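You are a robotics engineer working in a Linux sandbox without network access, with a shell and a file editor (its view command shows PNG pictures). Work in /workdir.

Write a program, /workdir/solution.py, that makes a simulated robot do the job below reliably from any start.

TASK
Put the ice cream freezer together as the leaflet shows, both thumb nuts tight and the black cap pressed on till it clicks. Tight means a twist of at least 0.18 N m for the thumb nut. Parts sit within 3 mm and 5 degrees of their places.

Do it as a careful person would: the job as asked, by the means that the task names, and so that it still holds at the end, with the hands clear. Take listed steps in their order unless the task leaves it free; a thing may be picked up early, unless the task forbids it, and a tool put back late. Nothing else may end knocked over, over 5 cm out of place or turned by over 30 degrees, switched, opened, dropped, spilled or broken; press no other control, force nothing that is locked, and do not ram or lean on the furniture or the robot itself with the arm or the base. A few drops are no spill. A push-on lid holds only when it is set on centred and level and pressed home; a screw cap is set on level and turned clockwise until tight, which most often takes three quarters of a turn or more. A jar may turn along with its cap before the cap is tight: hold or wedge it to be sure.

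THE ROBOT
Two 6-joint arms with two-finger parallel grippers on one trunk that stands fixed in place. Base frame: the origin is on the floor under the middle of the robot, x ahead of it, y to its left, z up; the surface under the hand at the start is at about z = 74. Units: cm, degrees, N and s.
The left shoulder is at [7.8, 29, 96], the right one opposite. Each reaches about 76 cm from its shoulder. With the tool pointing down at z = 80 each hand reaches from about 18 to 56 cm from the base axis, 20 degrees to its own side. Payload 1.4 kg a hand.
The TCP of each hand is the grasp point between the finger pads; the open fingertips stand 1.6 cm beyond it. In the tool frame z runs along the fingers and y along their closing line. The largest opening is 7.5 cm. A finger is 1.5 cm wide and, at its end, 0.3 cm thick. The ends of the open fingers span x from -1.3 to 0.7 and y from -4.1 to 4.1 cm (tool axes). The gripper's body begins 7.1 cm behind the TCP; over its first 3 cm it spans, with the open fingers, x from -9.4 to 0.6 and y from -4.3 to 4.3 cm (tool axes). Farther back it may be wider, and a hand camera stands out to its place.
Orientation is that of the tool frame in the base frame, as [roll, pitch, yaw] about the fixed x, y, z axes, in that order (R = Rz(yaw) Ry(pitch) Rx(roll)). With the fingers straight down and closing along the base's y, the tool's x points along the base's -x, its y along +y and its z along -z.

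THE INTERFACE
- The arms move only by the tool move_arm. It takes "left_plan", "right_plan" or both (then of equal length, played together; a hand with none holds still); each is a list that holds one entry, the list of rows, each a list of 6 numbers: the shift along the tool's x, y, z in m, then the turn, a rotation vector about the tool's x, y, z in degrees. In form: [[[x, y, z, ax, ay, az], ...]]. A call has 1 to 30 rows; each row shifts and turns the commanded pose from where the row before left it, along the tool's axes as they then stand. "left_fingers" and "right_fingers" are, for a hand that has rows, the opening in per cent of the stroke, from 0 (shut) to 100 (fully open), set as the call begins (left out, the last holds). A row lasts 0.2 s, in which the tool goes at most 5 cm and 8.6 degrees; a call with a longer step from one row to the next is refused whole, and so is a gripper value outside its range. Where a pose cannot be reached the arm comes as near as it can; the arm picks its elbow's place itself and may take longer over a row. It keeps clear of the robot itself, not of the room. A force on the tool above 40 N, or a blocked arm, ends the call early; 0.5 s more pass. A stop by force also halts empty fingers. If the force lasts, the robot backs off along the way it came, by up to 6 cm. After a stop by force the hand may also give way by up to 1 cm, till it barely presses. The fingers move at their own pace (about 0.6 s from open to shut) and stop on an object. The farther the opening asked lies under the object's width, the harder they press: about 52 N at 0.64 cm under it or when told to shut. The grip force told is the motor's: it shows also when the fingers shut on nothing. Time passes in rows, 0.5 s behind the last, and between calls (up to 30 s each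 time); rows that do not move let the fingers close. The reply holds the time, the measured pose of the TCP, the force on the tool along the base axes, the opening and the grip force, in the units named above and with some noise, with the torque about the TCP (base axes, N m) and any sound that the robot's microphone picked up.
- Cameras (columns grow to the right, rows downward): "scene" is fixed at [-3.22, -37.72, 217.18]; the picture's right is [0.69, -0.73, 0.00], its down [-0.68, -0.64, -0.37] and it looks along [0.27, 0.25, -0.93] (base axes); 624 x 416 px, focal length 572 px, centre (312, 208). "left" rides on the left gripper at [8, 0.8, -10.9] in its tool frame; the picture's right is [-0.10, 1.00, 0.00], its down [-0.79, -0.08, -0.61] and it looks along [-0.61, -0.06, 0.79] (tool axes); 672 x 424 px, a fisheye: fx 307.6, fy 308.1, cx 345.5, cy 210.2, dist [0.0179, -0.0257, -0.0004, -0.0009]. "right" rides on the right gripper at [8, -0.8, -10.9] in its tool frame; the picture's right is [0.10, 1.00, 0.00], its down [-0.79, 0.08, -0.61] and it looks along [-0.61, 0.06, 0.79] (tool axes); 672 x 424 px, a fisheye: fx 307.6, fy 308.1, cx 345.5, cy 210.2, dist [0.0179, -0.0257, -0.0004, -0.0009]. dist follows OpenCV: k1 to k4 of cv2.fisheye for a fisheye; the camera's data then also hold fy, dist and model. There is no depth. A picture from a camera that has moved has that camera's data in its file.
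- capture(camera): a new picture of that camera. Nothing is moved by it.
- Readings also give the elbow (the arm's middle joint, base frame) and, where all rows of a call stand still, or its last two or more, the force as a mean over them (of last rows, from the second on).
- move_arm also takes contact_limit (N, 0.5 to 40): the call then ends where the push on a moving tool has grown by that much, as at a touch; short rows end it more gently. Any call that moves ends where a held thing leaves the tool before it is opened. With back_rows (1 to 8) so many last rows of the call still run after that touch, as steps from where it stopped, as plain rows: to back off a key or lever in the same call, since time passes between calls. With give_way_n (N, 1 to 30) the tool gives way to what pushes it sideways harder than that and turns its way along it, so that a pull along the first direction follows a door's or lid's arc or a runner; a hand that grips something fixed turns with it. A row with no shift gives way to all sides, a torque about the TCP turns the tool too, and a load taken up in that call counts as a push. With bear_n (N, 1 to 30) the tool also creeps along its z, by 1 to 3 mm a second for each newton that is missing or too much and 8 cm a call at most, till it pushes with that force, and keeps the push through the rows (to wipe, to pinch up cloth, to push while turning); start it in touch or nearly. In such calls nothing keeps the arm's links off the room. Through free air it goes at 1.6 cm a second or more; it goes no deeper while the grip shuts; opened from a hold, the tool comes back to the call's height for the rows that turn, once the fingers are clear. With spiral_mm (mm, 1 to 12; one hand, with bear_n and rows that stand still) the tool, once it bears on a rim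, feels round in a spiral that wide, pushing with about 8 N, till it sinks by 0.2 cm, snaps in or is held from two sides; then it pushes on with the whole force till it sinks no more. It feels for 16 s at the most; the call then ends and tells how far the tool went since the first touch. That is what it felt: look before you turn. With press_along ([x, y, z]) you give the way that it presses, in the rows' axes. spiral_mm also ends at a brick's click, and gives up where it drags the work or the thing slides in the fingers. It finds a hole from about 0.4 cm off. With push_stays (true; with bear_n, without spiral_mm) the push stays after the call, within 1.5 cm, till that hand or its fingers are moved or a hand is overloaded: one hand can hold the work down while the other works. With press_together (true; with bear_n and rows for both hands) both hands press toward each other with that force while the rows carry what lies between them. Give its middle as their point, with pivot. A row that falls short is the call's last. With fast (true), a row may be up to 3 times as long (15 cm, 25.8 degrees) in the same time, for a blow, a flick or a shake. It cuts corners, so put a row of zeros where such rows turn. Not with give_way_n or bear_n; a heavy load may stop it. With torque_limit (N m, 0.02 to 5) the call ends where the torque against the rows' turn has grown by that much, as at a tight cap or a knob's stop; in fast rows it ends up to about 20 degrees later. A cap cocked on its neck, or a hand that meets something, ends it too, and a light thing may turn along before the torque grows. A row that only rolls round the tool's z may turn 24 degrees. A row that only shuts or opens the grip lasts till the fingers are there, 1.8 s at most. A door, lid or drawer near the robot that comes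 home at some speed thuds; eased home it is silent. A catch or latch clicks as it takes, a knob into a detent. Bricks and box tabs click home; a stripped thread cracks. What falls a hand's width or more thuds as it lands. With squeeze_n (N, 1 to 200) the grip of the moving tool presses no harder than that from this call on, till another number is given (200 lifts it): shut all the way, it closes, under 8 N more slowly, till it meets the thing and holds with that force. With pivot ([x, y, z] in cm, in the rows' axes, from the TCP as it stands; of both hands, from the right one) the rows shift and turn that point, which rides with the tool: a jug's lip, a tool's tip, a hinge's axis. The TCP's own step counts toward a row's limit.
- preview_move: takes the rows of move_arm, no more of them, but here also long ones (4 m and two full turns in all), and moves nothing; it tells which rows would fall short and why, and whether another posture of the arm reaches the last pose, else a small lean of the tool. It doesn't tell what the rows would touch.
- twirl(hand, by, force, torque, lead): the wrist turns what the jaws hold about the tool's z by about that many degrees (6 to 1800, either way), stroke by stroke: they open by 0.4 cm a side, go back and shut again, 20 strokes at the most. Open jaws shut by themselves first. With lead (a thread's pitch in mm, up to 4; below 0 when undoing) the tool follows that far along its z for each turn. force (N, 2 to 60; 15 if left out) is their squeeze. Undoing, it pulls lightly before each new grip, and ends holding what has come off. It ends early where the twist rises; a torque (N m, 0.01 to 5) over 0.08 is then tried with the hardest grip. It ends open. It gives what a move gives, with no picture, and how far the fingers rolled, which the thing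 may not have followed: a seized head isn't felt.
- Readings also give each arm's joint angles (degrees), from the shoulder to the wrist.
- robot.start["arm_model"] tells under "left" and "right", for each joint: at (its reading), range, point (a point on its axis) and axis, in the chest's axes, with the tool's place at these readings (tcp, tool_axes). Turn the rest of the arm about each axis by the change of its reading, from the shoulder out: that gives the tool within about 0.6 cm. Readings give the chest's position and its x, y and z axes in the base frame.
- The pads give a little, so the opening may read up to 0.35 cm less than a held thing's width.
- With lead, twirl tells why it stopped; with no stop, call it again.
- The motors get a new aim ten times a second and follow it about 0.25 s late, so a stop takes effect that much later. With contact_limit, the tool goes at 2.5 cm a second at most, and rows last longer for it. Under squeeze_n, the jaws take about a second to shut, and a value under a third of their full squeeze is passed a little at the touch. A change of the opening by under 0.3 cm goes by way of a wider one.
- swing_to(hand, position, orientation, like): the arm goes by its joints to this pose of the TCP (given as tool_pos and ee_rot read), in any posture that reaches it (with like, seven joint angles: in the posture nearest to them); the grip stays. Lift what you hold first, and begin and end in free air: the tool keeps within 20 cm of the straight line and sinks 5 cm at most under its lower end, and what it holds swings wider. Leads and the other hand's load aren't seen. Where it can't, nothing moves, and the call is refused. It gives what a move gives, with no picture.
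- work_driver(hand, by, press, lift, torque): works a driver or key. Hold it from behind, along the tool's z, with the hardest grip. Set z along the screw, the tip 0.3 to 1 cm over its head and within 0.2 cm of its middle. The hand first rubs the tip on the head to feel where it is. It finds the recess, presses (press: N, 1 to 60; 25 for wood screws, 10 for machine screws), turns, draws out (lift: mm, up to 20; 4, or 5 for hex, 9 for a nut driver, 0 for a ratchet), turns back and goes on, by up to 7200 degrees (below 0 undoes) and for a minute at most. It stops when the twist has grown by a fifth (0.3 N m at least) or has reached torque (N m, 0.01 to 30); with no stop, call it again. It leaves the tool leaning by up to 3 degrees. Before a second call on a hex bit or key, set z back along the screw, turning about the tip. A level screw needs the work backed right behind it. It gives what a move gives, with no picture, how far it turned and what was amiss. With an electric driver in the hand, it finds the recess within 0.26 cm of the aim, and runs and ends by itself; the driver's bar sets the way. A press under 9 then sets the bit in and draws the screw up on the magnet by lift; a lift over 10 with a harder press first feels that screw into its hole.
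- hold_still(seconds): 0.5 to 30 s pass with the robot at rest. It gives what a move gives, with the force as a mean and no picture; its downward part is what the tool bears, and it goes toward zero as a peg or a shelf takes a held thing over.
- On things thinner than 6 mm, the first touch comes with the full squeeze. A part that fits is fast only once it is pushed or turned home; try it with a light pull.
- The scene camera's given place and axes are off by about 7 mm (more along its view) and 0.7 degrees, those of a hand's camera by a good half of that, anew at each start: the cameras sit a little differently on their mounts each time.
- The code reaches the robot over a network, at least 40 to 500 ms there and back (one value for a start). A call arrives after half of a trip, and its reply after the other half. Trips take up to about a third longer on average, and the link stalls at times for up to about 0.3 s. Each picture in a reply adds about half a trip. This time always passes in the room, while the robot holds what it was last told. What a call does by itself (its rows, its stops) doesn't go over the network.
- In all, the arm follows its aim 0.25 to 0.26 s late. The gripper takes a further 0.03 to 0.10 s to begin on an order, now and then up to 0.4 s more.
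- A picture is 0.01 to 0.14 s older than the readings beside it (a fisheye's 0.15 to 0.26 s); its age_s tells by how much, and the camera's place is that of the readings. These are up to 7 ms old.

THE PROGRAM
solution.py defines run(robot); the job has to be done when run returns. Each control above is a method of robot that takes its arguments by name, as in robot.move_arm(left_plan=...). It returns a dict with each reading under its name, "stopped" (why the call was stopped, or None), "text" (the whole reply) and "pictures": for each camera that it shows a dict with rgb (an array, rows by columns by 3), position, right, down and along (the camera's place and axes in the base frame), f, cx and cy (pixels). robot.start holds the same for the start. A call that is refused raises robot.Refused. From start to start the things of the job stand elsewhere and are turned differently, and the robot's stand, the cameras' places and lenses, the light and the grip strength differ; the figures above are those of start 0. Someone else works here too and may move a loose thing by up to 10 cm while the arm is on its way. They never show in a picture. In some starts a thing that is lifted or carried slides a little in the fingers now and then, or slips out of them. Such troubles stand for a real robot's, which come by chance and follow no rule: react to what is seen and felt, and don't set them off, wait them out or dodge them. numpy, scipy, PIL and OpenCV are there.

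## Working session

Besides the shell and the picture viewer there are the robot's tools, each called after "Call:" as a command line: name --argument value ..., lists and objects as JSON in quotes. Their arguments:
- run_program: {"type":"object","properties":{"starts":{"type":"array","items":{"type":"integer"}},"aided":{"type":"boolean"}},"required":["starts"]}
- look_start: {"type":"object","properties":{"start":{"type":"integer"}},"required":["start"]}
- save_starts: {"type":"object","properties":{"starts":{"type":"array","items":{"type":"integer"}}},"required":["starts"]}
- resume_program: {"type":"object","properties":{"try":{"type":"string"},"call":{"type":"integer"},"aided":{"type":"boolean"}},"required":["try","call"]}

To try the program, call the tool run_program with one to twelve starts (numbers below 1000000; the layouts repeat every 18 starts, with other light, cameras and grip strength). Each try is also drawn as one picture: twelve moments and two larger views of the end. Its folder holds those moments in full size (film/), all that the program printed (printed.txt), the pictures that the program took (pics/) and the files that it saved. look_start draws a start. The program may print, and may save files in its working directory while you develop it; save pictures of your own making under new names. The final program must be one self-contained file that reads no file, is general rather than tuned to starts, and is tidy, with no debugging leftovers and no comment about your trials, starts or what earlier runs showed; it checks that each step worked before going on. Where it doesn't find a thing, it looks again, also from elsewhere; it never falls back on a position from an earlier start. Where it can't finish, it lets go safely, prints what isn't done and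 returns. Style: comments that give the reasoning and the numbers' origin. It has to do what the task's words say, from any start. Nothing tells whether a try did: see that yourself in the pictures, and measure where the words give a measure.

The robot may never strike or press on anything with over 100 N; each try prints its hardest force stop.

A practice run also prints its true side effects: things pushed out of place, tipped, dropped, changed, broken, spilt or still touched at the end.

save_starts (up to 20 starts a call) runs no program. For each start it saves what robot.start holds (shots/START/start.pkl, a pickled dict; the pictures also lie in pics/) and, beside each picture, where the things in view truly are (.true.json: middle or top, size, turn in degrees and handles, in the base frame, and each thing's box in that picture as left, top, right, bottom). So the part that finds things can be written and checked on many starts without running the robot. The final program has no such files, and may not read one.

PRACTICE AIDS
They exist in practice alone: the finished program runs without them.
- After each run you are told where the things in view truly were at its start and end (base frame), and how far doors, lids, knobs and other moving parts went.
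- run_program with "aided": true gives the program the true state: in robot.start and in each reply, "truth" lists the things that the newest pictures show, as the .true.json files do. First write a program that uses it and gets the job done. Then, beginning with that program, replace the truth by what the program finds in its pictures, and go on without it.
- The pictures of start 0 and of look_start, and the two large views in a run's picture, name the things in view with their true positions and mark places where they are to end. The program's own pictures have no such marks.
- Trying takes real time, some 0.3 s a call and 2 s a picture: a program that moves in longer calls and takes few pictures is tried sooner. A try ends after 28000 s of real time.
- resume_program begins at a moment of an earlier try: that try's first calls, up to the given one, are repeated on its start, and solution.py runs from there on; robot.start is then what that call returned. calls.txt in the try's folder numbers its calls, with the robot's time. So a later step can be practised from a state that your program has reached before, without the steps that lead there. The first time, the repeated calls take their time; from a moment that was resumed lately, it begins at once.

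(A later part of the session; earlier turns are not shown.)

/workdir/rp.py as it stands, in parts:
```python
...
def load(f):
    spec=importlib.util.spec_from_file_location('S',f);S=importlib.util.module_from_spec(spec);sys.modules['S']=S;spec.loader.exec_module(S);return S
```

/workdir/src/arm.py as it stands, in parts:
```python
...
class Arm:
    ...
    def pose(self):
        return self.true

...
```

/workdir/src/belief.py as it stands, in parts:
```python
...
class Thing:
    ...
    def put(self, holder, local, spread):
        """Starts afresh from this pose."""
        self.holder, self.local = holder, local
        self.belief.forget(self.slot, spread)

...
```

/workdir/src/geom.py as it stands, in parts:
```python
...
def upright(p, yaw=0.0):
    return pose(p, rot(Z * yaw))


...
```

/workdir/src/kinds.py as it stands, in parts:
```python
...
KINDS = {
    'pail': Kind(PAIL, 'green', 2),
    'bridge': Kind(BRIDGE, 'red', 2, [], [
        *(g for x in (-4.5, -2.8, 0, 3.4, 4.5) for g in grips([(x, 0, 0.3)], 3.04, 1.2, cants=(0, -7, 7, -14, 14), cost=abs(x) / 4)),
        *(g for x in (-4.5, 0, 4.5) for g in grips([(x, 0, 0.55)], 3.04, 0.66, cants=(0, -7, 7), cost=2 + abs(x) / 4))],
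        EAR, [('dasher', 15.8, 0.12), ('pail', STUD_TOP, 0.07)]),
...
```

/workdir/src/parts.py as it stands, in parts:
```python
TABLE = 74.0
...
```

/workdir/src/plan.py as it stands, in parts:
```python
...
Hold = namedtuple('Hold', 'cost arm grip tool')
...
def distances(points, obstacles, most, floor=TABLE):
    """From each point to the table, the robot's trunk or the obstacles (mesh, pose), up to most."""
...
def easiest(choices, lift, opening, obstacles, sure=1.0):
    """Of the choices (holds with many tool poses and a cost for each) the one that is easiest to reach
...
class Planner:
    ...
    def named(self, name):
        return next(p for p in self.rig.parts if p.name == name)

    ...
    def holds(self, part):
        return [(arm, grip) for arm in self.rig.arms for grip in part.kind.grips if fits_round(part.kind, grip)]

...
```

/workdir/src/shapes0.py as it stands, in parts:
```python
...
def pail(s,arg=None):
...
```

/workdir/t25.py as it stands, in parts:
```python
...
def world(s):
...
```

```bash
cd /workdir && for d in runs/023_start* runs/024_start*; do echo "#### $d"; grep -E '^FIT|   gate|   sunk|released|press ' $d/dbg.txt | cut -c1-130; done | head -330
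```

```text
#### runs/023_start0
FIT canister cost 0.2 lean 17
   gate pail 13.0 off [-0.17  0.02 -0.01] [ 0.67  0.03 -0.84] F [-8.1  1.3 -3.8]
   gate pail 2.4 off [-0.16  0.03 10.59] [ 0.7   0.02 -0.94] F [-8.1  1.3 -3.8]
   gate pail 2.4 off [-0.4   0.32 -0.19] [ 0.55  0.65 -0.33] F [ 0.4 -0.4  0.4]
   gate pail 2.4 off [-0.26  0.24 -0.15] [0.26 0.51 0.05] F [-3.1 -0.3 -3.2]
   gate pail 2.4 off [-0.02  0.1  -0.12] [0.04 0.11 0.37] F [ 1.6 -1.4 -2.8]
   sunk 0 [0.04 0.01 0.08] F [ 4.1 -0.2  4.3]
   released canister [0.05 0.   0.09] True False
FIT dasher cost 0.4 lean 24
   gate canister 11.2 off [-0.46  0.06  0.53] [ 0.14  0.7  -0.17] F [ 0.9 -1.3  1.2]
   gate canister 11.2 off [-0.2   0.15 -0.2 ] [0.19 0.37 0.04] F [ 5.2 -2.5  0.7]
   gate canister 11.2 off [-0.01  0.06  0.  ] [ 0.07  0.08 -0.  ] F [-1.2 -0.4 -4.6]
   sunk 0 [0.14 0.   0.17] F [0.7 0.8 3.7]
   released dasher [ 0.13 -0.03  0.12] True False
FIT lid cost 0.6 lean 32
   gate dasher 15.8 off [0.11 0.14 0.75] [-0.06 -0.13 -0.17] F [ 0.7 -0.6  1.9]
   gate dasher 15.8 off [-0.04  0.19 -0.13] [ 0.03  0.2  -0.19] F [ 1.6 -0.6  2.5]
   gate dasher 15.8 off [-0.04  0.19 -0.39] [0.3  0.44 0.03] F [-4.6  2.5 -2.3]
   gate dasher 15.8 off [ 0.14 -0.01  0.26] [-0.24 -0.16  0.32] F [ 4.5 -0.6 -1.8]
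   gate canister 11.2 off [ 0.25 -0.03  5.22] [-0.23 -0.15  0.38] F [ 4.5 -0.6 -1.8]
   gate canister 11.2 off [ 0.02 -0.06  0.03] [ 0.11 -0.07  0.18] F [ 0.6 -0.1  2.2]
   sunk 0 [0.1  0.05 0.16] F [-0.5  0.2  3.5]
   released lid [0.13 0.02 0.15] True False
FIT bridge cost 6.5 lean 48
   gate dasher 15.8 off [-0.44 -0.06 -0.29] [ 2.35  1.2  -0.78] F [-1.4  0.1  2.2]
   gate dasher 15.8 off [-0.31 -0.02 -0.36] [ 0.52  0.72 -0.16] F [ 3.5 -2.5 -0.4]
   gate dasher 15.8 off [-0.23  0.1  -0.27] [ 0.3   0.64 -0.09] F [ 2.2 -2.4 -1.7]
   gate dasher 15.8 off [-0.18  0.12 -0.19] [ 0.2   0.33 -0.01] F [ 2.3 -1.5 -1.5]
   gate dasher 15.8 off [-0.1   0.07 -0.12] [ 0.15  0.16 -0.  ] F [-2.2  1.1 -2. ]
   gate pail 15.9 off [0.01 0.11 1.35] [ 0.16  0.16 -0.01] F [-2.2  1.1 -2. ]
   gate pail 15.9 off [ 0.13  0.04 -0.16] [0.13 0.25 0.06] F [0.6 0.9 0.8]
   gate pail 15.9 off [ 0.11 -0.03  0.08] [ 0.04 -0.19  0.06] F [ 4.2 -1.3 -1.5]
   gate pail 15.9 off [ 0.06 -0.19  0.29] [-0.32 -0.3  -0.29] F [ 5.  -1.5 -0.9]
   gate pail 15.9 off [-0.06 -0.02 -0.01] [-0.19  0.04  0.04] F [ 0.6 -0.4  0.4]
   sunk 0 [0.25 0.03 0.37] F [-2.5  0.8  6.3]
   released bridge [0.24 0.03 0.44] True False
FIT nut cost 1.8 lean 28
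   gate pail 15.9 off [ 0.09 -0.17  0.71] [-0.18  0.14  0.18] F [-2.  -3.1 -0.3]
   gate pail 15.9 off [-0.01 -0.06 -0.13] [-0.42  0.36  0.5 ] F [5.5 5.7 1.1]
   sunk 0 [0.   0.63 0.39] F [6.1 5.9 2.7]
   released nut [0.04 0.65 0.21] True False
FIT nut cost 2.6 lean 43
   gate pail 15.9 off [ 0.12 -0.21  0.47] [-0.37  0.07  0.49] F [-2.6 -3.1 -1.8]
   gate pail 15.9 off [-0.   -0.05 -0.39] [-0.34  0.46  0.73] F [9.4 6.2 0.9]
   sunk 0 [0.03 0.63 0.26] F [5.3 2.6 0.1]
   released nut [0.02 0.61 0.33] True False
FIT crank cost 2.0 lean 40
   gate dasher 15.8 off [-0.16 -0.39  0.47] [-0.66  0.14  0.51] F [-6.1 -6.1 -3.1]
   gate dasher 15.8 off [ 0.15 -0.04 -0.03] [-0.17 -0.23 -0.06] F [ 0.8 -0.8  0.2]
   gate dasher 15.8 off [-0.07  0.15 -0.03] [0.1  0.19 0.1 ] F [4.2 3.4 0.1]
   gate dasher 15.8 off [-0.03  0.13 -0.11] [ 0.08 -0.03  0.2 ] F [5.9 5.1 0.9]
   gate dasher 14.83 off [-0.03  0.13  0.85] [ 0.06 -0.04  0.21] F [5.9 5.1 0.9]
   gate dasher 14.83 off [-0.04 -0.05 -0.12] [-0.08 -0.18 -0.12] F [4.5 4.8 0.4]
   sunk 0 [0.03 0.06 0.04] F [-4.1 -3.6  0.2]
   released crank [0.14 0.23 8.37] True False
FIT cap cost 0.1 lean 13
   gate dasher 15.8 off [-0.01  0.37  1.86] [-0.02 -1.44  0.27] F [0.6 0.  2.7]
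   gate dasher 15.8 off [0.04 0.17 0.67] [-0.48 -1.21  0.42] F [ 1.  -0.1  1.5]
   gate dasher 15.8 off [-0.25  0.02  0.12] [-0.02  0.36 -0.39] F [-7.2  3.1 -2.6]
   gate dasher 15.8 off [-0.01 -0.06  0.05] [-0.07 -0.11 -0.01] F [-6.9  2.7 -1.9]
   sunk 0 [0.38 0.92 1.64] F [ 5.8 -1.7  5.8]
   sunk 1 [0.39 0.91 1.49] F [ 6.3 -3.9  9.8]
   sunk 2 [0.14 0.19 0.25] F [-0.4  0.9  2.9]
   press 8 [0.11 0.03 0.21] F [ 4.5 -1.3 11.7] snap
   released cap [ 0.14 -0.01  0.31] True True
#### runs/023_start2
FIT canister cost 0.1 lean 8
   gate pail 13.0 off [0.05 0.07 0.15] [0.26 0.46 0.16] F [-0.8 -0.9 -1.2]
   gate pail 2.4 off [ 0.01  0.08 10.75] [0.28 0.44 0.33] F [-0.8 -0.9 -1.2]
   gate pail 2.4 off [-0.01  0.08 -0.19] [0.2  0.25 0.11] F [ 0.4 -0.9 -0.4]
   sunk 0 [ 0.1  -0.01  0.11] F [ 3.1 -0.1  2.6]
   released canister [0.12 0.03 0.15] True False
FIT dasher cost 0.1 lean 12
   gate canister 11.2 off [-0.27 -0.16  0.54] [ 0.02  0.31 -0.22] F [-1.9  0.5 -0.4]
   gate canister 11.2 off [-0.24 -0.07 -0.46] [ 0.18  0.61 -0.27] F [ 7.2 -2.2  1.6]
   gate canister 11.2 off [-0.22  0.1  -0.2 ] [ 0.31  0.4  -0.07] F [-0.5 -1.2 -4.4]
   gate canister 11.2 off [-0.07  0.07 -0.  ] [ 0.15  0.05 -0.  ] F [-0.9 -0.5 -4. ]
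   sunk 0 [0.32 0.01 0.57] F [-0.5  0.3  1.9]
   released dasher [0.29 0.04 0.21] True False
FIT lid cost 0.0 lean 8
   gate dasher 15.8 off [-0.38 -0.32  0.35] [-0.13  0.37  0.58] F [ 7.7 -2.8  0.7]
   gate dasher 15.8 off [-0.01 -0.06  0.2 ] [-0.11 -0.23 -0.36] F [-1.3 -0.7 -0.2]
   gate canister 11.2 off [ 0.27 -0.14  5.14] [-0.12 -0.19 -0.18] F [-1.3 -0.7 -0.2]
   gate canister 11.2 off [ 0.22 -0.    0.02] [ 0.01 -0.39  0.08] F [ 0.8 -0.7  2.5]
   gate canister 11.2 off [-0.02  0.06  0.01] [0.2  0.13 0.05] F [1.  0.  0.8]
   sunk 0 [0.14 0.07 0.3 ] F [ 3.3 -0.9  3.5]
   released lid [0.17 0.09 0.3 ] True False
FIT bridge cost 1.2 lean 40
   gate dasher 15.8 off [-0.7  -0.22  0.14] [-0.8   0.99  0.54] F [-4.7 -8.1 -2.1]
   gate dasher 15.8 off [-0.22 -0.01 -0.23] [-0.48  0.19  0.22] F [0.6 2.1 0.9]
   gate dasher 15.8 off [-0.13 -0.19 -0.31] [-0.55  0.46 -0.09] F [-1.  -0.1 -1.7]
   gate dasher 15.8 off [ 0.09  0.06 -0.01] [ 0.11 -0.12 -0.13] F [ 3.4  4.7 -0.3]
   gate pail 15.9 off [0.38 0.09 1.46] [ 0.11 -0.12 -0.11] F [ 3.4  4.7 -0.3]
   gate pail 15.9 off [ 0.23 -0.2  -0.27] [ 0.11 -0.51 -0.22] F [6.8 8.2 0.9]
   gate pail 15.9 off [-0.03 -0.19 -0.05] [-0.11  0.05 -0.31] F [ 2.5  1.8 -0.8]
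   gate pail 15.9 off [-0.06 -0.08 -0.2 ] [-0.44  0.31  0.03] F [-1.4 -5.3 -2.1]
   sunk 0 [0.11 0.07 0.34] F [6.6 6.2 0.8]
   released bridge [0.06 0.09 0.24] True False
FIT nut cost 1.6 lean 20
   gate pail 15.9 off [-0.08 -0.01  0.99] [ 0.31 -0.25  0.54] F [ 0.6 -1.5  0.6]
   gate pail 15.9 off [-0.1   0.01 -0.03] [-0.16  0.24  0.69] F [ 1.2 -0.3  1.1]
   gate pail 15.9 off [ 0.01 -0.06 -0.45] [-0.21  0.16 -0.04] F [4.9 6.3 0.3]
   sunk 0 [0.03 0.67 0.17] F [6.3 8.7 3.3]
   released nut [0.04 0.66 0.41] True False
FIT nut cost 1.3 lean 12
   gate pail 15.9 off [0.01 0.21 0.22] [0.34 0.46 0.11] F [10.6 -1.   1.8]
   gate pail 15.9 off [ 0.03 -0.13 -0.2 ] [-0.25  0.03 -0.7 ] F [16.8 -2.4  3.1]
   gate pail 15.9 off [-0.05 -0.02 -0.07] [ 0.11  0.05 -0.62] F [ 6.1 -1.   0.4]
   sunk 0 [0.03 0.65 0.49] F [ 8.9 -0.9  3.2]
   released nut [0.02 0.62 0.53] True False
FIT crank cost 4.3 lean 41
   gate dasher 15.8 off [-0.92 -0.11  0.19] [-0.23  0.39  1.3 ] F [-5.2 -7.9 -3. ]
   gate dasher 15.8 off [-0.3  -0.11 -0.19] [-0.51  0.19 -0.03] F [-5.4 -7.8 -2.8]
   gate dasher 15.8 off [ 0.01  0.2  -0.23] [ 0.34  0.15 -0.06] F [-3.6 -5.4 -1.7]
   gate dasher 15.8 off [-0.04 -0.11 -0.22] [-0.4   0.29 -0.12] F [ 2.1  4.4 -1.5]
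   gate dasher 14.83 off [-0.03 -0.11  0.75] [-0.39  0.29 -0.09] F [ 2.1  4.4 -1.5]
   gate dasher 14.83 off [-0.03 -0.1   0.7 ] [ 0.26 -0.22 -0.06] F [6.1 7.3 2.8]
   gate dasher 14.83 off [-0.18 -0.26 -0.16] [-0.2   0.01  0.17] F [1.7 3.9 3.9]
   gate dasher 14.83 off [-0.18 -0.27 -0.1 ] [-0.38  0.4  -0.1 ] F [-5.1 -6.  -1.4]
   gate dasher 14.83 off [-0.17 -0.24 -0.12] [-0.59  0.49 -0.16] F [-0.3  0.5  1.6]
   sunk 0 [0.25 1.29 0.19] F [2.5 6.  5.4]
   sunk 1 [0.23 1.28 0.4 ] F [3.2 7.7 6.2]
   sunk 2 [0.21 1.29 0.33] F [2.8 6.4 4.9]
   sunk 3 [0.24 1.29 0.46] F [3.4 6.3 6.3]
   released crank [0.17 0.02 1.55] True False
FIT cap cost 0.8 lean 34
   gate dasher 15.8 off [-0.61 -0.41  1.08] [-0.49  0.76  0.19] F [ 0.8 -0.6  2.7]
   gate dasher 15.8 off [ 0.22  0.15 -0.2 ] [0.35 0.79 0.52] F [ 0.1 -0.8  2.3]
   gate dasher 15.8 off [ 0.2   0.2  -0.17] [0.22 0.59 1.01] F [ 5.1 -1.7  0.3]
   gate dasher 15.8 off [0.07 0.04 0.27] [ 0.05 -0.55  0.38] F [ 4.5 -1.9  1.2]
   sunk 0 [0.19 0.2  0.28] F [-1.  -0.1  3.6]
   press 8 [ 0.06 -0.11  0.55] F [ 0.6 -0.3 10.8] snap
   released cap [0.15 0.06 0.32] True True
#### runs/024_start1
FIT canister cost 0.1 lean 16
   gate pail 13.0 off [-0.51  0.28 -0.04] [ 0.73  1.08 -0.75] F [-5.3  2.2 -3.4]
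   gate pail 2.4 off [-0.52  0.3  10.56] [ 0.75  1.04 -0.99] F [-5.3  2.2 -3.4]
   gate pail 2.4 off [-0.14  0.09  0.03] [ 0.34  0.23 -0.33] F [ 0.8  0.  -0.4]
   gate pail 2.4 off [-0.11  0.16 -0.11] [ 0.25  0.21 -0.28] F [ 2.5 -1.  -0.5]
   gate pail 2.4 off [-0.02  0.12 -0.18] [0.21 0.04 0.03] F [ 4.2 -1.  -2. ]
   sunk 0 [ 0.06 -0.01  0.24] F [-3.   1.1  1.6]
   released canister [ 0.08 -0.02  0.18] True False
FIT dasher cost 0.4 lean 24
   gate canister 11.2 off [-0.39  0.31  0.05] [0.1  0.58 0.22] F [ 3.5 -0.8  0.6]
   gate canister 11.2 off [-0.34  0.16 -0.43] [0.1  0.78 0.14] F [-2.6  1.2 -0.5]
   gate canister 11.2 off [-0.21  0.16 -0.35] [0.58 0.47 0.08] F [-3.1  0.6 -4.8]
   gate canister 11.2 off [ 0.02 -0.31 -0.13] [-0.33  0.01 -0.27] F [ 3.8 -1.2 -1. ]
   gate canister 11.2 off [-0.4   0.1  -0.11] [ 0.3   0.6  -0.14] F [-0.2 -0.2 -4. ]
   sunk 0 [0.27 0.03 0.3 ] F [1.9 0.3 4. ]
   released dasher [ 0.25 -0.02  0.02] True False
FIT lid cost 0.2 lean 16
   gate dasher 15.8 off [-0.41 -0.11  0.8 ] [-0.03  0.03 -0.1 ] F [ 0.7 -0.3  1.4]
   gate dasher 15.8 off [-0.21 -0.13  0.03] [ 0.09  0.19 -0.42] F [-1.3  0.   1.5]
   gate dasher 15.8 off [-0.05  0.07 -0.17] [-0.11 -0.85 -0.31] F [-5.6  0.4 -2.2]
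   gate canister 11.2 off [0.2  0.17 4.79] [-0.11 -0.87 -0.51] F [-5.6  0.4 -2.2]
   gate canister 11.2 off [ 0.12  0.17 -0.24] [ 0.19 -0.02  0.22] F [1.3 1.7 0.7]
   gate canister 11.2 off [-0.08 -0.01 -0.2 ] [-0.22  0.35  0.01] F [ 5.  -2.3 -2.1]
   sunk 0 [0.11 0.03 0.36] F [ 4.9 -0.6  2.8]
   released lid [ 0.18 -0.01  0.04] True False
FIT bridge cost 2.6 lean 40
   gate dasher 15.8 off [-0.64 -0.36 -0.32] [-1.21  1.24  0.25] F [-6.3 -5.  -2.9]
   gate dasher 15.8 off [-0.29 -0.07 -0.75] [-0.59  0.7   0.01] F [ 1.4  1.2 -0.5]
   gate dasher 15.8 off [ 0.1  -0.26  0.45] [-0.13  0.07 -0.28] F [ 0.4  0.7 -2.3]
   gate dasher 15.8 off [ 0.17 -0.18 -0.32] [-0.17  0.11 -0.21] F [5.9 4.8 0.3]
   gate dasher 15.8 off [ 0.13 -0.14 -0.31] [-0.18  0.12 -0.19] F [ 2.8  1.8 -2.4]
   gate pail 15.9 off [ 0.16 -0.1   1.17] [-0.18  0.12 -0.19] F [ 2.8  1.8 -2.4]
   gate pail 15.9 off [-0.08  0.03 -0.38] [-0.39  0.51  0.08] F [ 6.2  4.7 -1.1]
   sunk 0 [0.12 0.08 0.54] F [ 0.8 -0.6  0.3]
   released bridge [0.12 0.03 0.27] True False
FIT nut cost 1.1 lean 12
   gate pail 15.9 off [-0.06  0.09  0.82] [ 0.18 -0.03  0.25] F [ 4.3 -0.1  0.8]
   gate pail 15.9 off [ 0.02 -0.02  0.04] [ 0.08 -0.   -0.32] F [7.9 0.6 1.7]
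   sunk 0 [0.03 0.63 0.38] F [7.7 0.6 3.2]
   released nut [0.04 0.61 0.21] True False
#### runs/024_start13
FIT canister cost 0.6 lean 32
   gate pail 13.0 off [-1.37  0.55 -0.32] [1.24 1.5  0.04] F [-0.3  0.7  0.3]
   gate pail 13.0 off [-1.14 -0.04 -1.28] [ 0.7   2.04 -0.52] F [-5.7  2.5 -3.3]
   gate pail 13.0 off [-0.43  0.3  -0.7 ] [ 0.72  1.27 -0.07] F [-9.3  5.9 -6.6]
   gate pail 2.4 off [-0.43  0.33  9.9 ] [ 0.73  1.27 -0.11] F [-9.3  5.9 -6.6]
   gate pail 2.4 off [-0.36  0.26 -0.46] [0.5  0.88 0.33] F [ 3.3 -2.7  0. ]
   gate pail 2.4 off [-0.33  0.23 -0.44] [0.4  0.69 0.18] F [ 8.1 -4.7 -2.7]
   gate pail 2.4 off [-0.39  0.18 -0.39] [ 0.39  0.81 -0.07] F [-0.7 -0.2 -3.9]
   gate pail 2.4 off [-0.03 -0.03  0.15] [-0.01  0.05 -0.06] F [ 2.2 -0.8 -3.5]
   sunk 0 [0.42 1.14 0.67] F [ 0.3 -1.  -0.1]
   sunk 1 [0.19 0.02 0.38] F [-6.4  3.9 -0.5]
   released canister [0.02 0.   0.09] True False
FIT dasher cost 0.9 lean 40
   gate canister 11.2 off [-0.43  0.06  0.58] [ 0.49  0.44 -0.15] F [1.5 0.2 0.7]
   gate canister 11.2 off [-0.46 -0.16 -0.33] [ 0.15  0.72 -0.16] F [ 4.6 -3.   0.1]
   gate canister 11.2 off [-0.32  0.03 -0.3 ] [ 0.11  0.64 -0.11] F [ 0.6 -0.7 -2.7]
   gate canister 11.2 off [0.1  0.04 0.15] [ 0.04 -0.09  0.14] F [-1.9 -0.3 -3. ]
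   sunk 0 [0.27 0.   0.34] F [ 2.1 -0.6  2.4]
   released dasher [ 0.23 -0.02  0.21] True False
FIT lid cost 0.6 lean 32
   gate dasher 15.8 off [-0.73  0.14  0.27] [ 0.4   1.2  -0.09] F [-5.1  2.5 -1.4]
   gate dasher 15.8 off [-0.1  -0.15 -0.03] [-0.08  0.01 -0.01] F [ 1.3 -1.2  0.6]
   gate dasher 15.8 off [-0.05 -0.04 -0.08] [ 0.05  0.02 -0.11] F [-3.9  1.7 -2.6]
   gate canister 11.2 off [ 0.13 -0.01  4.92] [ 0.05  0.01 -0.09] F [-3.9  1.7 -2.6]
   gate canister 11.2 off [0.29 0.01 0.04] [ 0.19 -0.08  0.07] F [ 4.2 -2.4  0.5]
   gate canister 11.2 off [ 0.1   0.06 -0.33] [0.2  0.23 0.07] F [ 7.4 -3.4  0.4]
   sunk 0 [0.16 0.06 0.55] F [ 7.  -3.6  2.4]
   released lid [0.24 0.07 1.81] True False
FIT bridge cost 10.0 lean 35
   gate dasher 15.8 off [-0.55  0.23  0.01] [-0.19  0.98  0.21] F [-9.2 -4.4 -2.4]
   gate dasher 15.8 off [-0.28 -0.03  0.04] [-0.6   0.48 -0.08] F [2.4 1.5 0.4]
   gate dasher 15.8 off [-0.04 -0.16 -0.24] [-0.28  0.48 -0.28] F [4.5 3.4 0. ]
   gate pail 15.9 off [-0.01 -0.16  1.26] [-0.29  0.5  -0.27] F [4.5 3.4 0. ]
   gate pail 15.9 off [-0.05 -0.05 -0.68] [-0.02  0.55 -0.05] F [8.2 5.3 0.2]
   sunk 0 [0.07 0.04 0.28] F [5.  2.6 1.1]
   released bridge [0.1  0.05 0.34] True False
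FIT nut cost 1.7 lean 28
   gate pail 15.9 off [ 0.03 -0.43  0.79] [-0.27 -0.55  0.3 ] F [-0.2  1.2  1.5]
   gate pail 15.9 off [-0.13 -0.33 -0.36] [-0.26  0.42 -0.24] F [-4.2 -0.3 -0.7]
   gate pail 15.9 off [-0.07  0.08 -0.01] [0.42 0.26 0.42] F [-2.9  0.8 -2.3]
   gate pail 15.9 off [0.08 0.02 0.02] [-0.06  0.    0.32] F [ 7.7 -2.5  1.4]
   sunk 0 [0.02 0.62 0.51] F [ 7.3 -2.5  4.5]
   released nut [0.01 0.63 0.33] True False
FIT nut cost 2.0 lean 28
   gate pail 15.9 off [0.05 0.35 0.04] [-0.11  0.6  -0.97] F [-7.4 -4.1 -2.9]
   gate pail 15.9 off [ 0.18  0.15 -0.37] [ 0.32 -0.03 -0.4 ] F [ 6.7  4.5 -0.6]
   gate pail 15.9 off [ 0.13 -0.01  0.34] [ 0.23 -0.48 -0.12] F [6.9 5.2 0.6]
   gate pail 15.9 off [-0.13 -0.14 -0.05] [-0.12  0.16  0.09] F [3.3 2.  1.2]
   gate pail 15.9 off [-0.24 -0.22 -0.06] [-0.35  0.38  0.03] F [-6.4 -2.6 -2. ]
   sunk 0 [0.07 0.65 0.23] F [2.  0.4 3.6]
   released nut [0.04 0.64 0.22] True False
FIT crank cost 0.6 lean 32
   gate dasher 15.8 off [-0.79  0.    1.32] [-0.15 -0.64  0.09] F [-0.8  0.6  1.7]
   gate dasher 15.8 off [-0.75 -0.05 -0.31] [ 0.3   0.79 -0.18] F [-4.9  2.1 -0.5]
   gate dasher 15.8 off [-0.42  0.25 -0.34] [0.25 1.03 0.07] F [-4.9  2.4 -0.5]
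   gate dasher 15.8 off [ 0.13  0.13 -0.17] [0.29 0.08 0.08] F [-5.   2.7 -0.9]
   gate dasher 15.8 off [ 0.22  0.02 -0.27] [ 0.06 -0.1   0.  ] F [ 7.2 -3.5 -0.6]
   gate dasher 14.83 off [0.23 0.01 0.69] [ 0.06 -0.08 -0.01] F [ 7.2 -3.5 -0.6]
   gate dasher 14.83 off [-0.21  0.03 -0.16] [ 0.18  0.56 -0.  ] F [ 9.  -3.6  1.2]
   gate dasher 14.83 off [-0.06 -0.03 -0.13] [-0.1   0.04  0.03] F [ 7.6 -3.8 -0.2]
   sunk 0 [0.08 0.04 0.39] F [0.2 0.3 3.8]
   released crank [0.01 0.22 7.67] True False
FIT cap cost 0.5 lean 28
   gate dasher 15.8 off [-0.82  0.27  1.65] [-0.52 -0.34  0.54] F [0.6 0.7 1.8]
   gate dasher 15.8 off [-0.33  0.07 -0.1 ] [-0.09  0.53  0.38] F [-8.4  4.  -2.8]
   gate dasher 15.8 off [-0.33  0.09 -0.12] [0.17 0.8  0.35] F [-7.7  5.  -1.9]
   gate dasher 15.8 off [-0.28  0.09 -0.1 ] [0.19 0.74 0.56] F [ 1.8 -0.7  3.9]
   gate dasher 15.8 off [-0.28  0.12 -0.12] [0.18 0.65 0.07] F [ 7.3 -4.1  2.7]
   sunk 0 [0.05 0.14 0.42] F [0.1 0.1 0.2]
   released cap [0.16 0.03 0.58] True True
#### runs/024_start14
FIT canister cost 0.2 lean 20
   gate pail 13.0 off [-0.71  0.39 -0.28] [0.9  1.4  0.24] F [-9.   0.6 -5.6]
   gate pail 13.0 off [ 0.04  0.27 -0.14] [ 0.59  0.21 -0.01] F [ 5.9 -1.5  0. ]
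   gate pail 2.4 off [ 0.07  0.28 10.45] [0.6  0.2  0.02] F [ 5.9 -1.5  0. ]
   gate pail 2.4 off [-0.17  0.15 -0.09] [0.21 0.19 0.26] F [ 0.4  0.  -0.7]
   gate pail 2.4 off [-0.25  0.05 -0.26] [0.05 0.43 0.12] F [-7.6  0.3 -1.5]
   gate pail 2.4 off [ 0.17 -0.01  0.24] [-0.03 -0.14  0.09] F [-3.4  0.4 -2.7]
   gate pail 2.4 off [ 0.07 -0.01 -0.02] [-0.01 -0.07 -0.03] F [ 3.3 -0.2 -0.2]
   sunk 0 [0.03 0.   0.06] F [3.3 0.9 3.7]
   released canister [0.05 0.01 0.11] True False
FIT dasher cost 0.3 lean 24
   gate canister 11.2 off [-0.22 -0.08  0.12] [-0.02  0.7  -0.22] F [-8.8  1.5 -5.2]
   gate canister 11.2 off [-0.32  0.13 -0.49] [ 0.38  0.92 -0.06] F [ 9.3 -1.9  1.1]
   gate canister 11.2 off [-0.11  0.08 -0.23] [ 0.18  0.2  -0.03] F [ 7.3 -1.5  1.2]
   sunk 0 [0.06 0.01 0.27] F [0.  1.5 1.4]
   released dasher [ 0.02 -0.03  0.47] True False
FIT lid cost 0.3 lean 24
   gate dasher 15.8 off [0.01 0.28 0.07] [0.25 0.56 0.41] F [ 2.6 -0.9  1.8]
   gate dasher 15.8 off [-0.1   0.18 -0.19] [0.13 0.7  0.3 ] F [ 6.3 -0.5  0.8]
   gate dasher 15.8 off [-0.11  0.06 -0.14] [0.17 0.54 0.27] F [ 5.  -0.4 -0.1]
   gate canister 11.2 off [-0.11  0.11  4.81] [0.14 0.54 0.41] F [ 5.  -0.4 -0.1]
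   gate canister 11.2 off [ 0.02 -0.02  0.3 ] [-0.22 -0.44  0.16] F [0.5 0.5 1.2]
   sunk 0 [0.1  0.05 0.36] F [-4.5  1.6  0.5]
   released lid [0.06 0.01 0.07] True False
FIT bridge cost 8.8 lean 40
   gate dasher 15.8 off [-0.24  0.03  0.41] [ 0.62  0.63 -0.29] F [-7.9  0.7 -3.5]
   gate dasher 15.8 off [ 0.22 -0.07 -0.08] [-0.1  -0.62 -0.08] F [ 6.  -0.1 -0.5]
   gate dasher 15.8 off [-0.16  0.03 -0.01] [-0.1  0.1  0.1] F [-8.   0.  -2.3]
   gate dasher 15.8 off [-0.03  0.05 -0.03] [0.05 0.25 0.06] F [-8.3  0.  -3.6]
   gate pail 15.9 off [-0.04  0.08  1.43] [0.04 0.17 0.08] F [-8.3  0.  -3.6]
   gate pail 15.9 off [ 0.04  0.06 -0.43] [0.04 0.22 0.11] F [ 8.3 -0.7 -1. ]
   sunk 0 [0.09 0.09 0.7 ] F [0.6 0.4 2.4]
   released bridge [0.2  0.24 0.72] True False
FIT nut cost 1.4 lean 21
   gate pail 15.9 off [ 0.16 -0.11  1.05] [ 0.55 -1.42  1.06] F [-0.4  0.9  1. ]
   gate pail 15.9 off [-0.31 -0.31 -0.21] [-0.12  0.88 -0.65] F [-2.6 -0.2 -0.9]
   gate pail 15.9 off [ 0.02 -0.04 -0.11] [-0.02  0.07 -0.4 ] F [ 2.  -0.6 -1.8]
   sunk 0 [0.04 0.62 0.14] F [10.2  0.3  3.9]
   released nut [0.07 0.61 0.27] True False
FIT nut cost 1.9 lean 20
   gate pail 15.9 off [-0.31 -0.03  0.32] [0.75 0.45 1.16] F [-6.9  4.3 -2.5]
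   gate pail 15.9 off [-0.02 -0.37  0.15] [-0.24 -0.08 -0.08] F [ 5.  -2.7  2.2]
   gate pail 15.9 off [-0.01  0.09 -0.39] [0.09 0.26 0.31] F [ 7.9 -3.4  2.4]
   sunk 0 [0.03 0.66 0.2 ] F [10.4 -3.2  3.4]
   released nut [0.05 0.68 0.16] True False
FIT crank cost 0.2 lean 17
   gate dasher 15.8 off [ 0.21 -0.24  0.56] [-0.09 -0.21 -0.05] F [0.6 0.  0.8]
   gate dasher 15.8 off [-0.05 -0.15 -0.45] [ 0.27  0.43 -0.37] F [ 7.2 -1.   0.1]
   gate dasher 15.8 off [-0.08 -0.12 -0.38] [ 0.23  0.4  -0.23] F [ 2.1 -0.6 -1.4]
   gate dasher 15.8 off [-0.04 -0.04  0.2 ] [ 0.02  0.28 -0.06] F [ 5.3 -1.6 -0.8]
   gate dasher 14.83 off [-0.04 -0.04  1.18] [ 0.02  0.33 -0.07] F [ 5.3 -1.6 -0.8]
   gate dasher 14.83 off [ 0.17 -0.01  0.63] [-0.16 -0.83 -0.04] F [ 8.2 -2.4  2.9]
   gate dasher 14.83 off [ 0.21 -0.    0.6 ] [-0.19 -0.9   0.06] F [ 2.9 -1.4  6.7]
   gate dasher 14.83 off [ 0.2  -0.02  0.62] [-0.28 -1.1   0.03] F [-0.8  0.1  4.8]
   gate dasher 14.83 off [ 0.2  -0.05  0.62] [-0.26 -1.1   0.04] F [ 0.7 -0.1  6. ]
   sunk 0 [0.32 2.23 1.86] F [ 3.8 -1.1 12.7]
   sunk 1 [0.43 2.25 2.18] F [ 4.8 -0.6  9.8]
   sunk 2 [0.55 2.25 2.2 ] F [ 4.9 -0.3  7.9]
   sunk 3 [0.66 2.26 2.44] F [ 6.7 -1.5  9.7]
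FIT crank cost 0.2 lean 17
   gate dasher 15.8 off [-0.18  0.12 -0.45] [0.27 1.26 0.02] F [ 3.6 -0.6  3.2]
   gate dasher 15.8 off [-0.04  0.2  -0.85] [0.31 1.58 0.03] F [ 3.8 -0.9  0.3]
   gate dasher 15.8 off [-0.08  0.03 -0.91] [0.19 0.94 0.22] F [ 5.7 -0.9  0.9]
   gate dasher 14.83 off [-0.12 -0.06  0.11] [0.2  0.94 0.21] F [ 5.7 -0.9  0.9]
   gate dasher 14.83 off [ 0.01 -0.05 -0.11] [0.08 0.13 0.01] F [ 8.  -1.5  1.3]
   sunk 0 [0.07 0.09 0.54] F [ 2.2 -1.2  3.9]
   released crank [0.06 0.24 8.13] True False
FIT cap cost 0.8 lean 36
   gate dasher 15.8 off [0.37 0.17 1.37] [ 0.13 -0.05  0.8 ] F [ 1.1 -1.2  2.2]
   gate dasher 15.8 off [0.04 0.12 0.18] [0.08 0.39 0.52] F [ 5.5 -0.7  0.7]
   gate dasher 15.8 off [ 0.08 -0.09  0.02] [-0.03 -0.09  0.34] F [ 5.1 -0.8  1.2]
   gate dasher 15.8 off [ 0.05 -0.13  0.04] [-0.04 -0.08  0.22] F [ 5.4 -1.2  0.5]
   gate dasher 15.8 off [ 0.03 -0.1   0.02] [-0.11 -0.17  0.53] F [-0.9 -1.2 -1. ]
   sunk 0 [0.09 0.22 0.68] F [ 0.5 -0.3  2.4]
   press 8 [ 0.15 -0.04  0.53] F [ 3.3 -0.3 11.3] snap
   released cap [0.08 0.07 0.14] True True
#### runs/024_start4
FIT canister cost 0.3 lean 24
   gate pail 13.0 off [-0.16  0.4   0.02] [0.73 0.46 0.81] F [-1.6  1.7 -0.2]
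   gate pail 2.4 off [-0.24  0.47 10.54] [0.93 0.63 1.34] F [-1.6  1.7 -0.2]
   gate pail 2.4 off [-0.3   0.18 -0.18] [0.37 0.43 0.36] F [-0.9 -0.7 -0.3]
   gate pail 2.4 off [-0.31  0.14 -0.26] [ 0.35  0.46 -0.  ] F [-3.6  1.5 -1.4]
   gate pail 2.4 off [-0.24  0.01 -0.21] [0.1  0.38 0.07] F [-2.   0.4 -3.5]
```

```bash
cd /workdir && cat t25.py t33.py rp.py | head -120; python3 - <<'E'
import json,glob
for s in range(18):
    T={}
    for c in ['scene','left','right']:
        try:
            for t in json.load(open(f'shots/{s}/pics/000_{c}.true.json'))['things']: T[(t['name'],tuple(t['centre']))]=t
        except Exception as e: pass
    print(s,'; '.join(f"{t['name'].split()[-1][:5]} {t['centre'][0]:.0f},{t['centre'][1]:.0f}"+(f"/{t['yaw']:.0f}" if t['name'].split()[-1] in('pail','bridge','leaflet') else '') for t in sorted(T.values(),key=lambda t:t['name'])))
E
```

```text
# planner over all layouts (true poses), with parts put home one after the other
from dev import *
exec(src('geom','vis','belief','parts','search','arm','kinds','find','plan','devbase'))
def world(s):
    st=pickle.load(open(f'shots/{s}/start.pkl','rb'))
    class R: start=st;n=0
    rig=Rig(R);th=all_truth(s)
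    for n in ['pail','canister','dasher','lid','bridge','nut','crank','cap']:
        for T in true_poses(th,n):
            p=Part(rig.belief,n);p.put(None,T,np.zeros(6));p.seen=True;rig.parts.append(p)
    pl=Planner(rig);p=Part(rig.belief,'rest');p.put(None,shifted(pl.named('bridge').pose(),-Z*1.2),np.zeros(6));p.seen=True;rig.parts.append(p)
    nuts=[p for p in rig.parts if p.name=='nut'];nuts[0].stud=STUD;nuts[1].stud=-STUD
    return rig,pl
def lean(T): return 180-tilt_of(T)
def solve(rig,pl,p):
    out=''
    for k in range(5):
        t=time.time()
        try: h,direct=pl.plan(p)
        except Trouble as e: return out+' FAIL'
        out+=f' {h.arm.side[0]}{h.cost:.0f}/{lean(h.tool):.0f}'
        if direct: return out
        g=h.grip.moved(inv(p.pose())@h.tool)
        put=pl.relay(p,[Hold(0,h.arm,g,None)],pl.finishes(p));T=put.tool@inv(g.tool)
        rest=min((r@S for r in p.kind.rests[p.name=='bridge':] for S in p.kind.alike),key=lambda R:np.linalg.norm(R[2,:3]-T[2,:3]))
        m=apply(T,p.mesh.middle);p.put(None,upright([*m[:2],0],yaw_of(T@inv(rest)))@rest,np.zeros(6))
        out+=f'>({m[0]:.0f},{m[1]:.0f},t{tilt_of(T):.0f},l{lean(put.tool):.0f})'
    return out+' LOOP'
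if __name__=='__main__':
  for s in map(int,sys.argv[1:]):
    rig,pl=world(s);out=[];t0=time.time()
    for p in rig.parts[1:-1]:
        t=time.time();out.append(p.name+solve(rig,pl,p)+f' [{time.time()-t:.0f}s]')
        p.put(pl.named('pail'),inv(pl.named('pail').pose())@pl.seats(p)[0][1],np.zeros(6))
    print(s,' | '.join(out),flush=True)
from t25 import *
rig,pl=world(1);pail=pl.named('pail')
for p in rig.parts[1:5]: p.put(pail,inv(pail.pose())@pl.seats(p)[0][1],np.zeros(6))
nut=[p for p in rig.parts if p.name=='nut' and p.pose()[0,3]>60][0]
print([t for t in all_truth(1) if t['name']=='leaflet'])
obs=pl.obstacles(nut)
for arm in rig.arms:
    for lean in range(16,92,8):
        best=[]
        for cant in (0,-10,10):
          for yaw in range(-120,121,10):
            g=Grip((0,0,0.97),2.7,1.05,yaw,lean,cant,0,True);T=pose(nut.pose()[:3,3])@g.tool
            s=arm.slack(T)
            if s>1: best.append((round(min(hand_room(shifted(T,Z*u),4.7,obs) for u in (0,1.5,3.5)),2),round(float(s)),round(float(arm.slack(shifted(T,Z*4)))),yaw,cant))
        print(arm.side,lean,sorted(best)[::-1][:4])
"""replay: python3 rp.py FILE RUN START  (runs main on the log, dropping to a hook at the end)"""
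import sys,os,importlib.util,traceback
def load(f):
    spec=importlib.util.spec_from_file_location('S',f);S=importlib.util.module_from_spec(spec);sys.modules['S']=S;spec.loader.exec_module(S);return S
0 bridg 48,-22/-93; rest 48,-22; lid 62,40; crank 39,-26; cap 24,-9; canis 33,33; dashe 25,17; pail 46,12/-19; nut 55,-11; nut 35,-19
1 bridg 57,-14/-109; rest 57,-14; lid 31,39; crank 43,-13; cap 35,-9; canis 43,39; dashe 48,55; pail 49,16/-102; nut 66,12; nut 35,-2
2 bridg 51,-18/-92; rest 51,-18; lid 45,52; crank 59,-6; cap 44,-20; canis 48,35; dashe 34,35; pail 45,16/29; nut 43,-14; nut 36,-1
3 bridg 36,-30/-111; rest 36,-30; lid 38,35; crank 24,-9; cap 24,-25; canis 56,29; dashe 24,8; pail 44,1/-94; nut 55,-29; nut 31,-8
4 bridg 49,-20/-71; rest 49,-20; lid 54,44; crank 62,-4; cap 51,-6; canis 62,26; dashe 37,49; pail 45,13/-96; nut 64,7; nut 32,12
5 bridg 56,-7/-66; rest 56,-7; lid 60,50; crank 36,-19; cap 51,11; canis 31,50; dashe 59,30; pail 37,27/-168; nut 35,2; nut 35,7
6 bridg 55,-17/-91; rest 55,-17; lid 29,43; crank 33,1; cap 27,14; canis 46,38; dashe 57,17; pail 41,18/-86; nut 37,-8; nut 25,-26
7 bridg 63,-23/-90; rest 63,-23; lid 49,40; crank 38,-22; cap 52,-17; canis 64,7; dashe 49,25; pail 44,2/3; nut 55,-11; nut 54,-40
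8 bridg 56,-14/-80; lid 32,52; crank 30,12; cap 37,-2; canis 54,53; dashe 32,34; pail 54,19/135; nut 36,3; nut 46,0
9 bridg 52,-12/-102; rest 52,-12; lid 57,56; crank 36,-5; cap 56,3; canis 63,15; dashe 26,41; pail 39,22/-179; nut 35,10; nut 40,4
10 bridg 52,-18/-91; rest 52,-18; lid 29,41; crank 62,-5; cap 31,-0; canis 63,44; dashe 51,41; pail 44,15/-177; nut 46,-13; nut 34,-26
11 bridg 56,-9/-90; lid 58,48; crank 46,3; cap 47,-5; canis 69,22; dashe 44,46; pail 44,22/78; nut 37,-15; nut 70,12
12 bridg 42,-25/-78; rest 42,-25; lid 42,44; crank 32,5; cap 32,-27; canis 42,31; dashe 28,20; pail 47,8/92; nut 26,-18; nut 55,-8
13 bridg 63,-23/-96; lid 58,30; crank 51,-18; cap 46,-12; canis 41,42; dashe 44,26; pail 56,6/74; nut 39,10; nut 41,-1
14 bridg 54,-17/-108; lid 54,57; crank 72,-18; cap 44,-20; canis 51,43; dashe 40,2; pail 54,20/-91; nut 38,24; nut 34,-16
15 
16 bridg 47,-11/-111; rest 47,-11; lid 47,57; crank 50,3; cap 39,-15; canis 56,39; dashe 31,38; pail 38,18/-98; nut 55,14; nut 24,6
17 bridg 56,-23/-96; rest 56,-23; lid 46,43; crank 38,-28; cap 38,-19; canis 50,26; dashe 35,21; pail 46,2/-91; nut 32,8; nut 32,1
```

View /workdir/runs/022_start0/film.png

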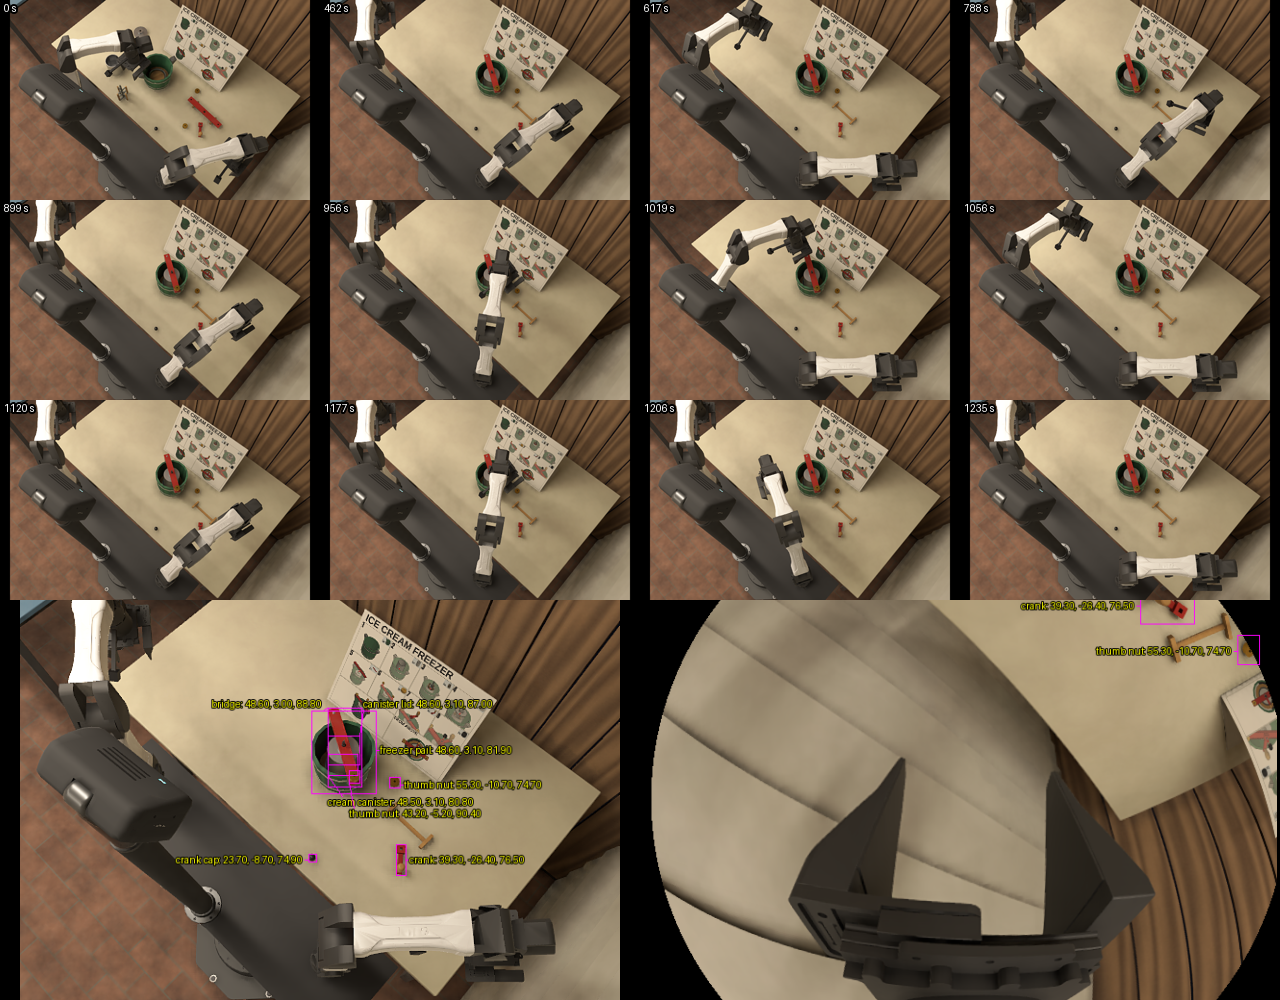

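```bash
cd /workdir && ls runs/022_start0 | grep -v jpg | head -30; python3 -c "
import json;d=json.load(open('shots/1/pics/000_scene.true.json'));print({k:v for k,v in d.items() if k!='things'})
for t in d['things']: print(t)"
```

```text
calls.txt
dbg.txt
film
film.png
log.pkl
pics
printed.txt
solution.py
state_begun.pkl
state_bridge3.pkl
state_bridge_over.pkl
state_canister0.pkl
state_canister_over.pkl
state_dasher1.pkl
state_dasher_over.pkl
state_lid2.pkl
state_lid_over.pkl
state_nut4.pkl
state_nut_over.pkl
{'time_s': 0.0}
{'name': 'freezer pail', 'centre': [49.4, 15.7, 81.9], 'size': [22.6, 17.2, 15.9], 'yaw': -102.0, 'tilt': 0, 'foot_top_z': [74.0, 89.9], 'box': [308, 129, 423, 215]}
{'name': 'cream canister', 'centre': [43.2, 38.7, 79.6], 'size': [8.0, 8.0, 11.2], 'yaw': 37.0, 'tilt': 0, 'foot_top_z': [74.0, 85.2], 'box': [233, 194, 277, 238]}
{'name': 'dasher', 'centre': [47.9, 55.4, 81.9], 'size': [7.0, 7.0, 15.8], 'yaw': 158.0, 'tilt': 0, 'foot_top_z': [74.0, 89.8], 'box': [156, 184, 198, 222]}
{'name': 'canister lid', 'centre': [30.7, 39.0, 75.2], 'size': [8.5, 8.5, 2.4], 'yaw': -178.0, 'tilt': 0, 'foot_top_z': [74.0, 76.3], 'box': [243, 257, 282, 297]}
{'name': 'bridge', 'centre': [56.9, -14.3, 75.7], 'size': [22.6, 3.0, 0.9], 'yaw': -109.0, 'tilt': 0, 'foot_top_z': [75.2, 76.1], 'box': [437, 117, 540, 153]}
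{'name': 'crank', 'centre': [42.9, -13.3, 76.5], 'size': [8.0, 2.2, 5.0], 'yaw': -180.0, 'tilt': 0, 'foot_top_z': [74.0, 79.0], 'box': [483, 179, 497, 212]}
{'name': 'thumb nut', 'centre': [65.7, 12.3, 74.7], 'size': [2.8, 2.8, 1.5], 'yaw': 66.0, 'tilt': 0, 'foot_top_z': [74.0, 75.5], 'box': [359, 104, 372, 117]}
{'name': 'thumb nut', 'centre': [35.4, -2.5, 74.7], 'size': [2.8, 2.8, 1.5], 'yaw': 1.0, 'tilt': 0, 'foot_top_z': [74.0, 75.5], 'box': [442, 229, 456, 242]}
{'name': 'crank cap', 'centre': [35.2, -9.0, 74.9], 'size': [1.9, 1.9, 1.8], 'yaw': -79.0, 'tilt': 0, 'foot_top_z': [74.0, 75.8], 'box': [472, 229, 481, 238]}
{'name': 'bridge rest', 'centre': [56.9, -14.3, 74.6], 'size': [14.0, 5.0, 1.2], 'yaw': -109.0, 'tilt': 0, 'foot_top_z': [74.0, 75.2], 'box': [454, 119, 520, 154]}
```

```bash
cd /workdir && cat > t34.py <<'E'
from t25 import *
rig,pl=world(1);pail=pl.named('pail')
name=sys.argv[1]
part=pl.named(name)
def ok(obs):
    poses=part.pose()@part.kind.alike
    for sure,ch in ((1,'.'),(0.4,'o')):
        for arm,grip in pl.holds(part):
            if abs(grip.lean)<100 and easiest([Hold(0,arm,grip,poses@grip.tool)],4,2,obs,sure): return ch
    return '#'
for px,py,yaw in ((49,16,-102),(54,19,0),(44,2,0),(56,6,74),(44,22,80)):
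    pail.put(None,upright([px,py,TABLE],yaw),np.zeros(6))
    empty=[(pail.mesh,pail.pose())]
    full=empty+[(KINDS[n].mesh,pail.pose()@pose(Z*KINDS[n].seat)) for n in('canister','dasher','lid','bridge')]
    print('pail',px,py,yaw,'  y from 40 to -20')
    for x in range(74,54,-2):
        rows=['','']
        for y in range(40,-21,-3):
            part.put(None,upright([x,y,TABLE],0),np.zeros(6))
            near=distances(np.array([[x,y,75.]]),empty,10,floor=0)[0]<4.5
            a=' ' if near else ok(full)
            rows[0]+=a; rows[1]+=a if a in ' .' else ok(empty)
        print(x,rows[0],'|',rows[1],flush=True)
E
time python3 t34.py nut
```

```text
pail 49 16 -102   y from 40 to -20
74 .......o############. | .......o############.
72 .......##########.... | .......##########....
70 ..........o####...... | ..........o####......
68 .........oo##o....... | .........oo##o.......
66 ........###.o........ | ........###.o........
64 .........###......... | .........###.........
62 ........###.......... | ........###..........
60 .......   #o......... | .......   #o.........
58 ......     o......... | ......     o.........
56 .....       ......... | .....       .........
pail 54 19 0   y from 40 to -20
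74 .....o##############. | .....o##############.
72 .....############.... | .....############....
70 ......#########...... | ......#########......
68 .....o######o........ | .....o######o........
66 .....## ###.......... | .....## ###..........
64 ....#     #o......... | ....#     #o.........
62 ....       .......... | ....       ..........
60 ....       o......... | ....       o.........
58 ....       .......... | ....       ..........
56 ....       .......... | ....       ..........
pail 44 2 0   y from 40 to -20
74 .......o############. | .......o############.
72 ..........o######.... | ..........o######....
70 ............###...... | ............###......
68 .............#....... | .............#.......
66 ..................... | .....................
64 ..................... | .....................
62 ..................... | .....................
60 ............##o...... | ............##o......
58 ............##o...... | ............##o......
56 ...........## #o..... | ...........## #o.....
pail 56 6 74   y from 40 to -20
74 .......o############. | .......o############.
72 ........o########.... | ........o########....
70 .........######...... | .........######......
68 ........### ###...... | ........### ###......
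66 .......o##    #...... | .......o##    #......
64 .........      o..... | .........      o.....
62 ........       o..... | ........       o.....
60 ........        ..... | ........        .....
58 ........        ..... | ........        .....
56 ........        ..... | ........        .....
pail 44 22 80   y from 40 to -20
74 .......o############. | .......o############.
72 ..........o######.... | ..........o######....
70 ............###...... | ............###......
68 ..................... | .....................
66 ..................... | .....................
64 ..................... | .....................
62 ..................... | .....................
60 ..................... | .....................
58 ......##o............ | ......##o............
56 .....o #o............ | .....o #o............
real	1m19.636s
user	1m17.410s
sys	0m0.238s
```

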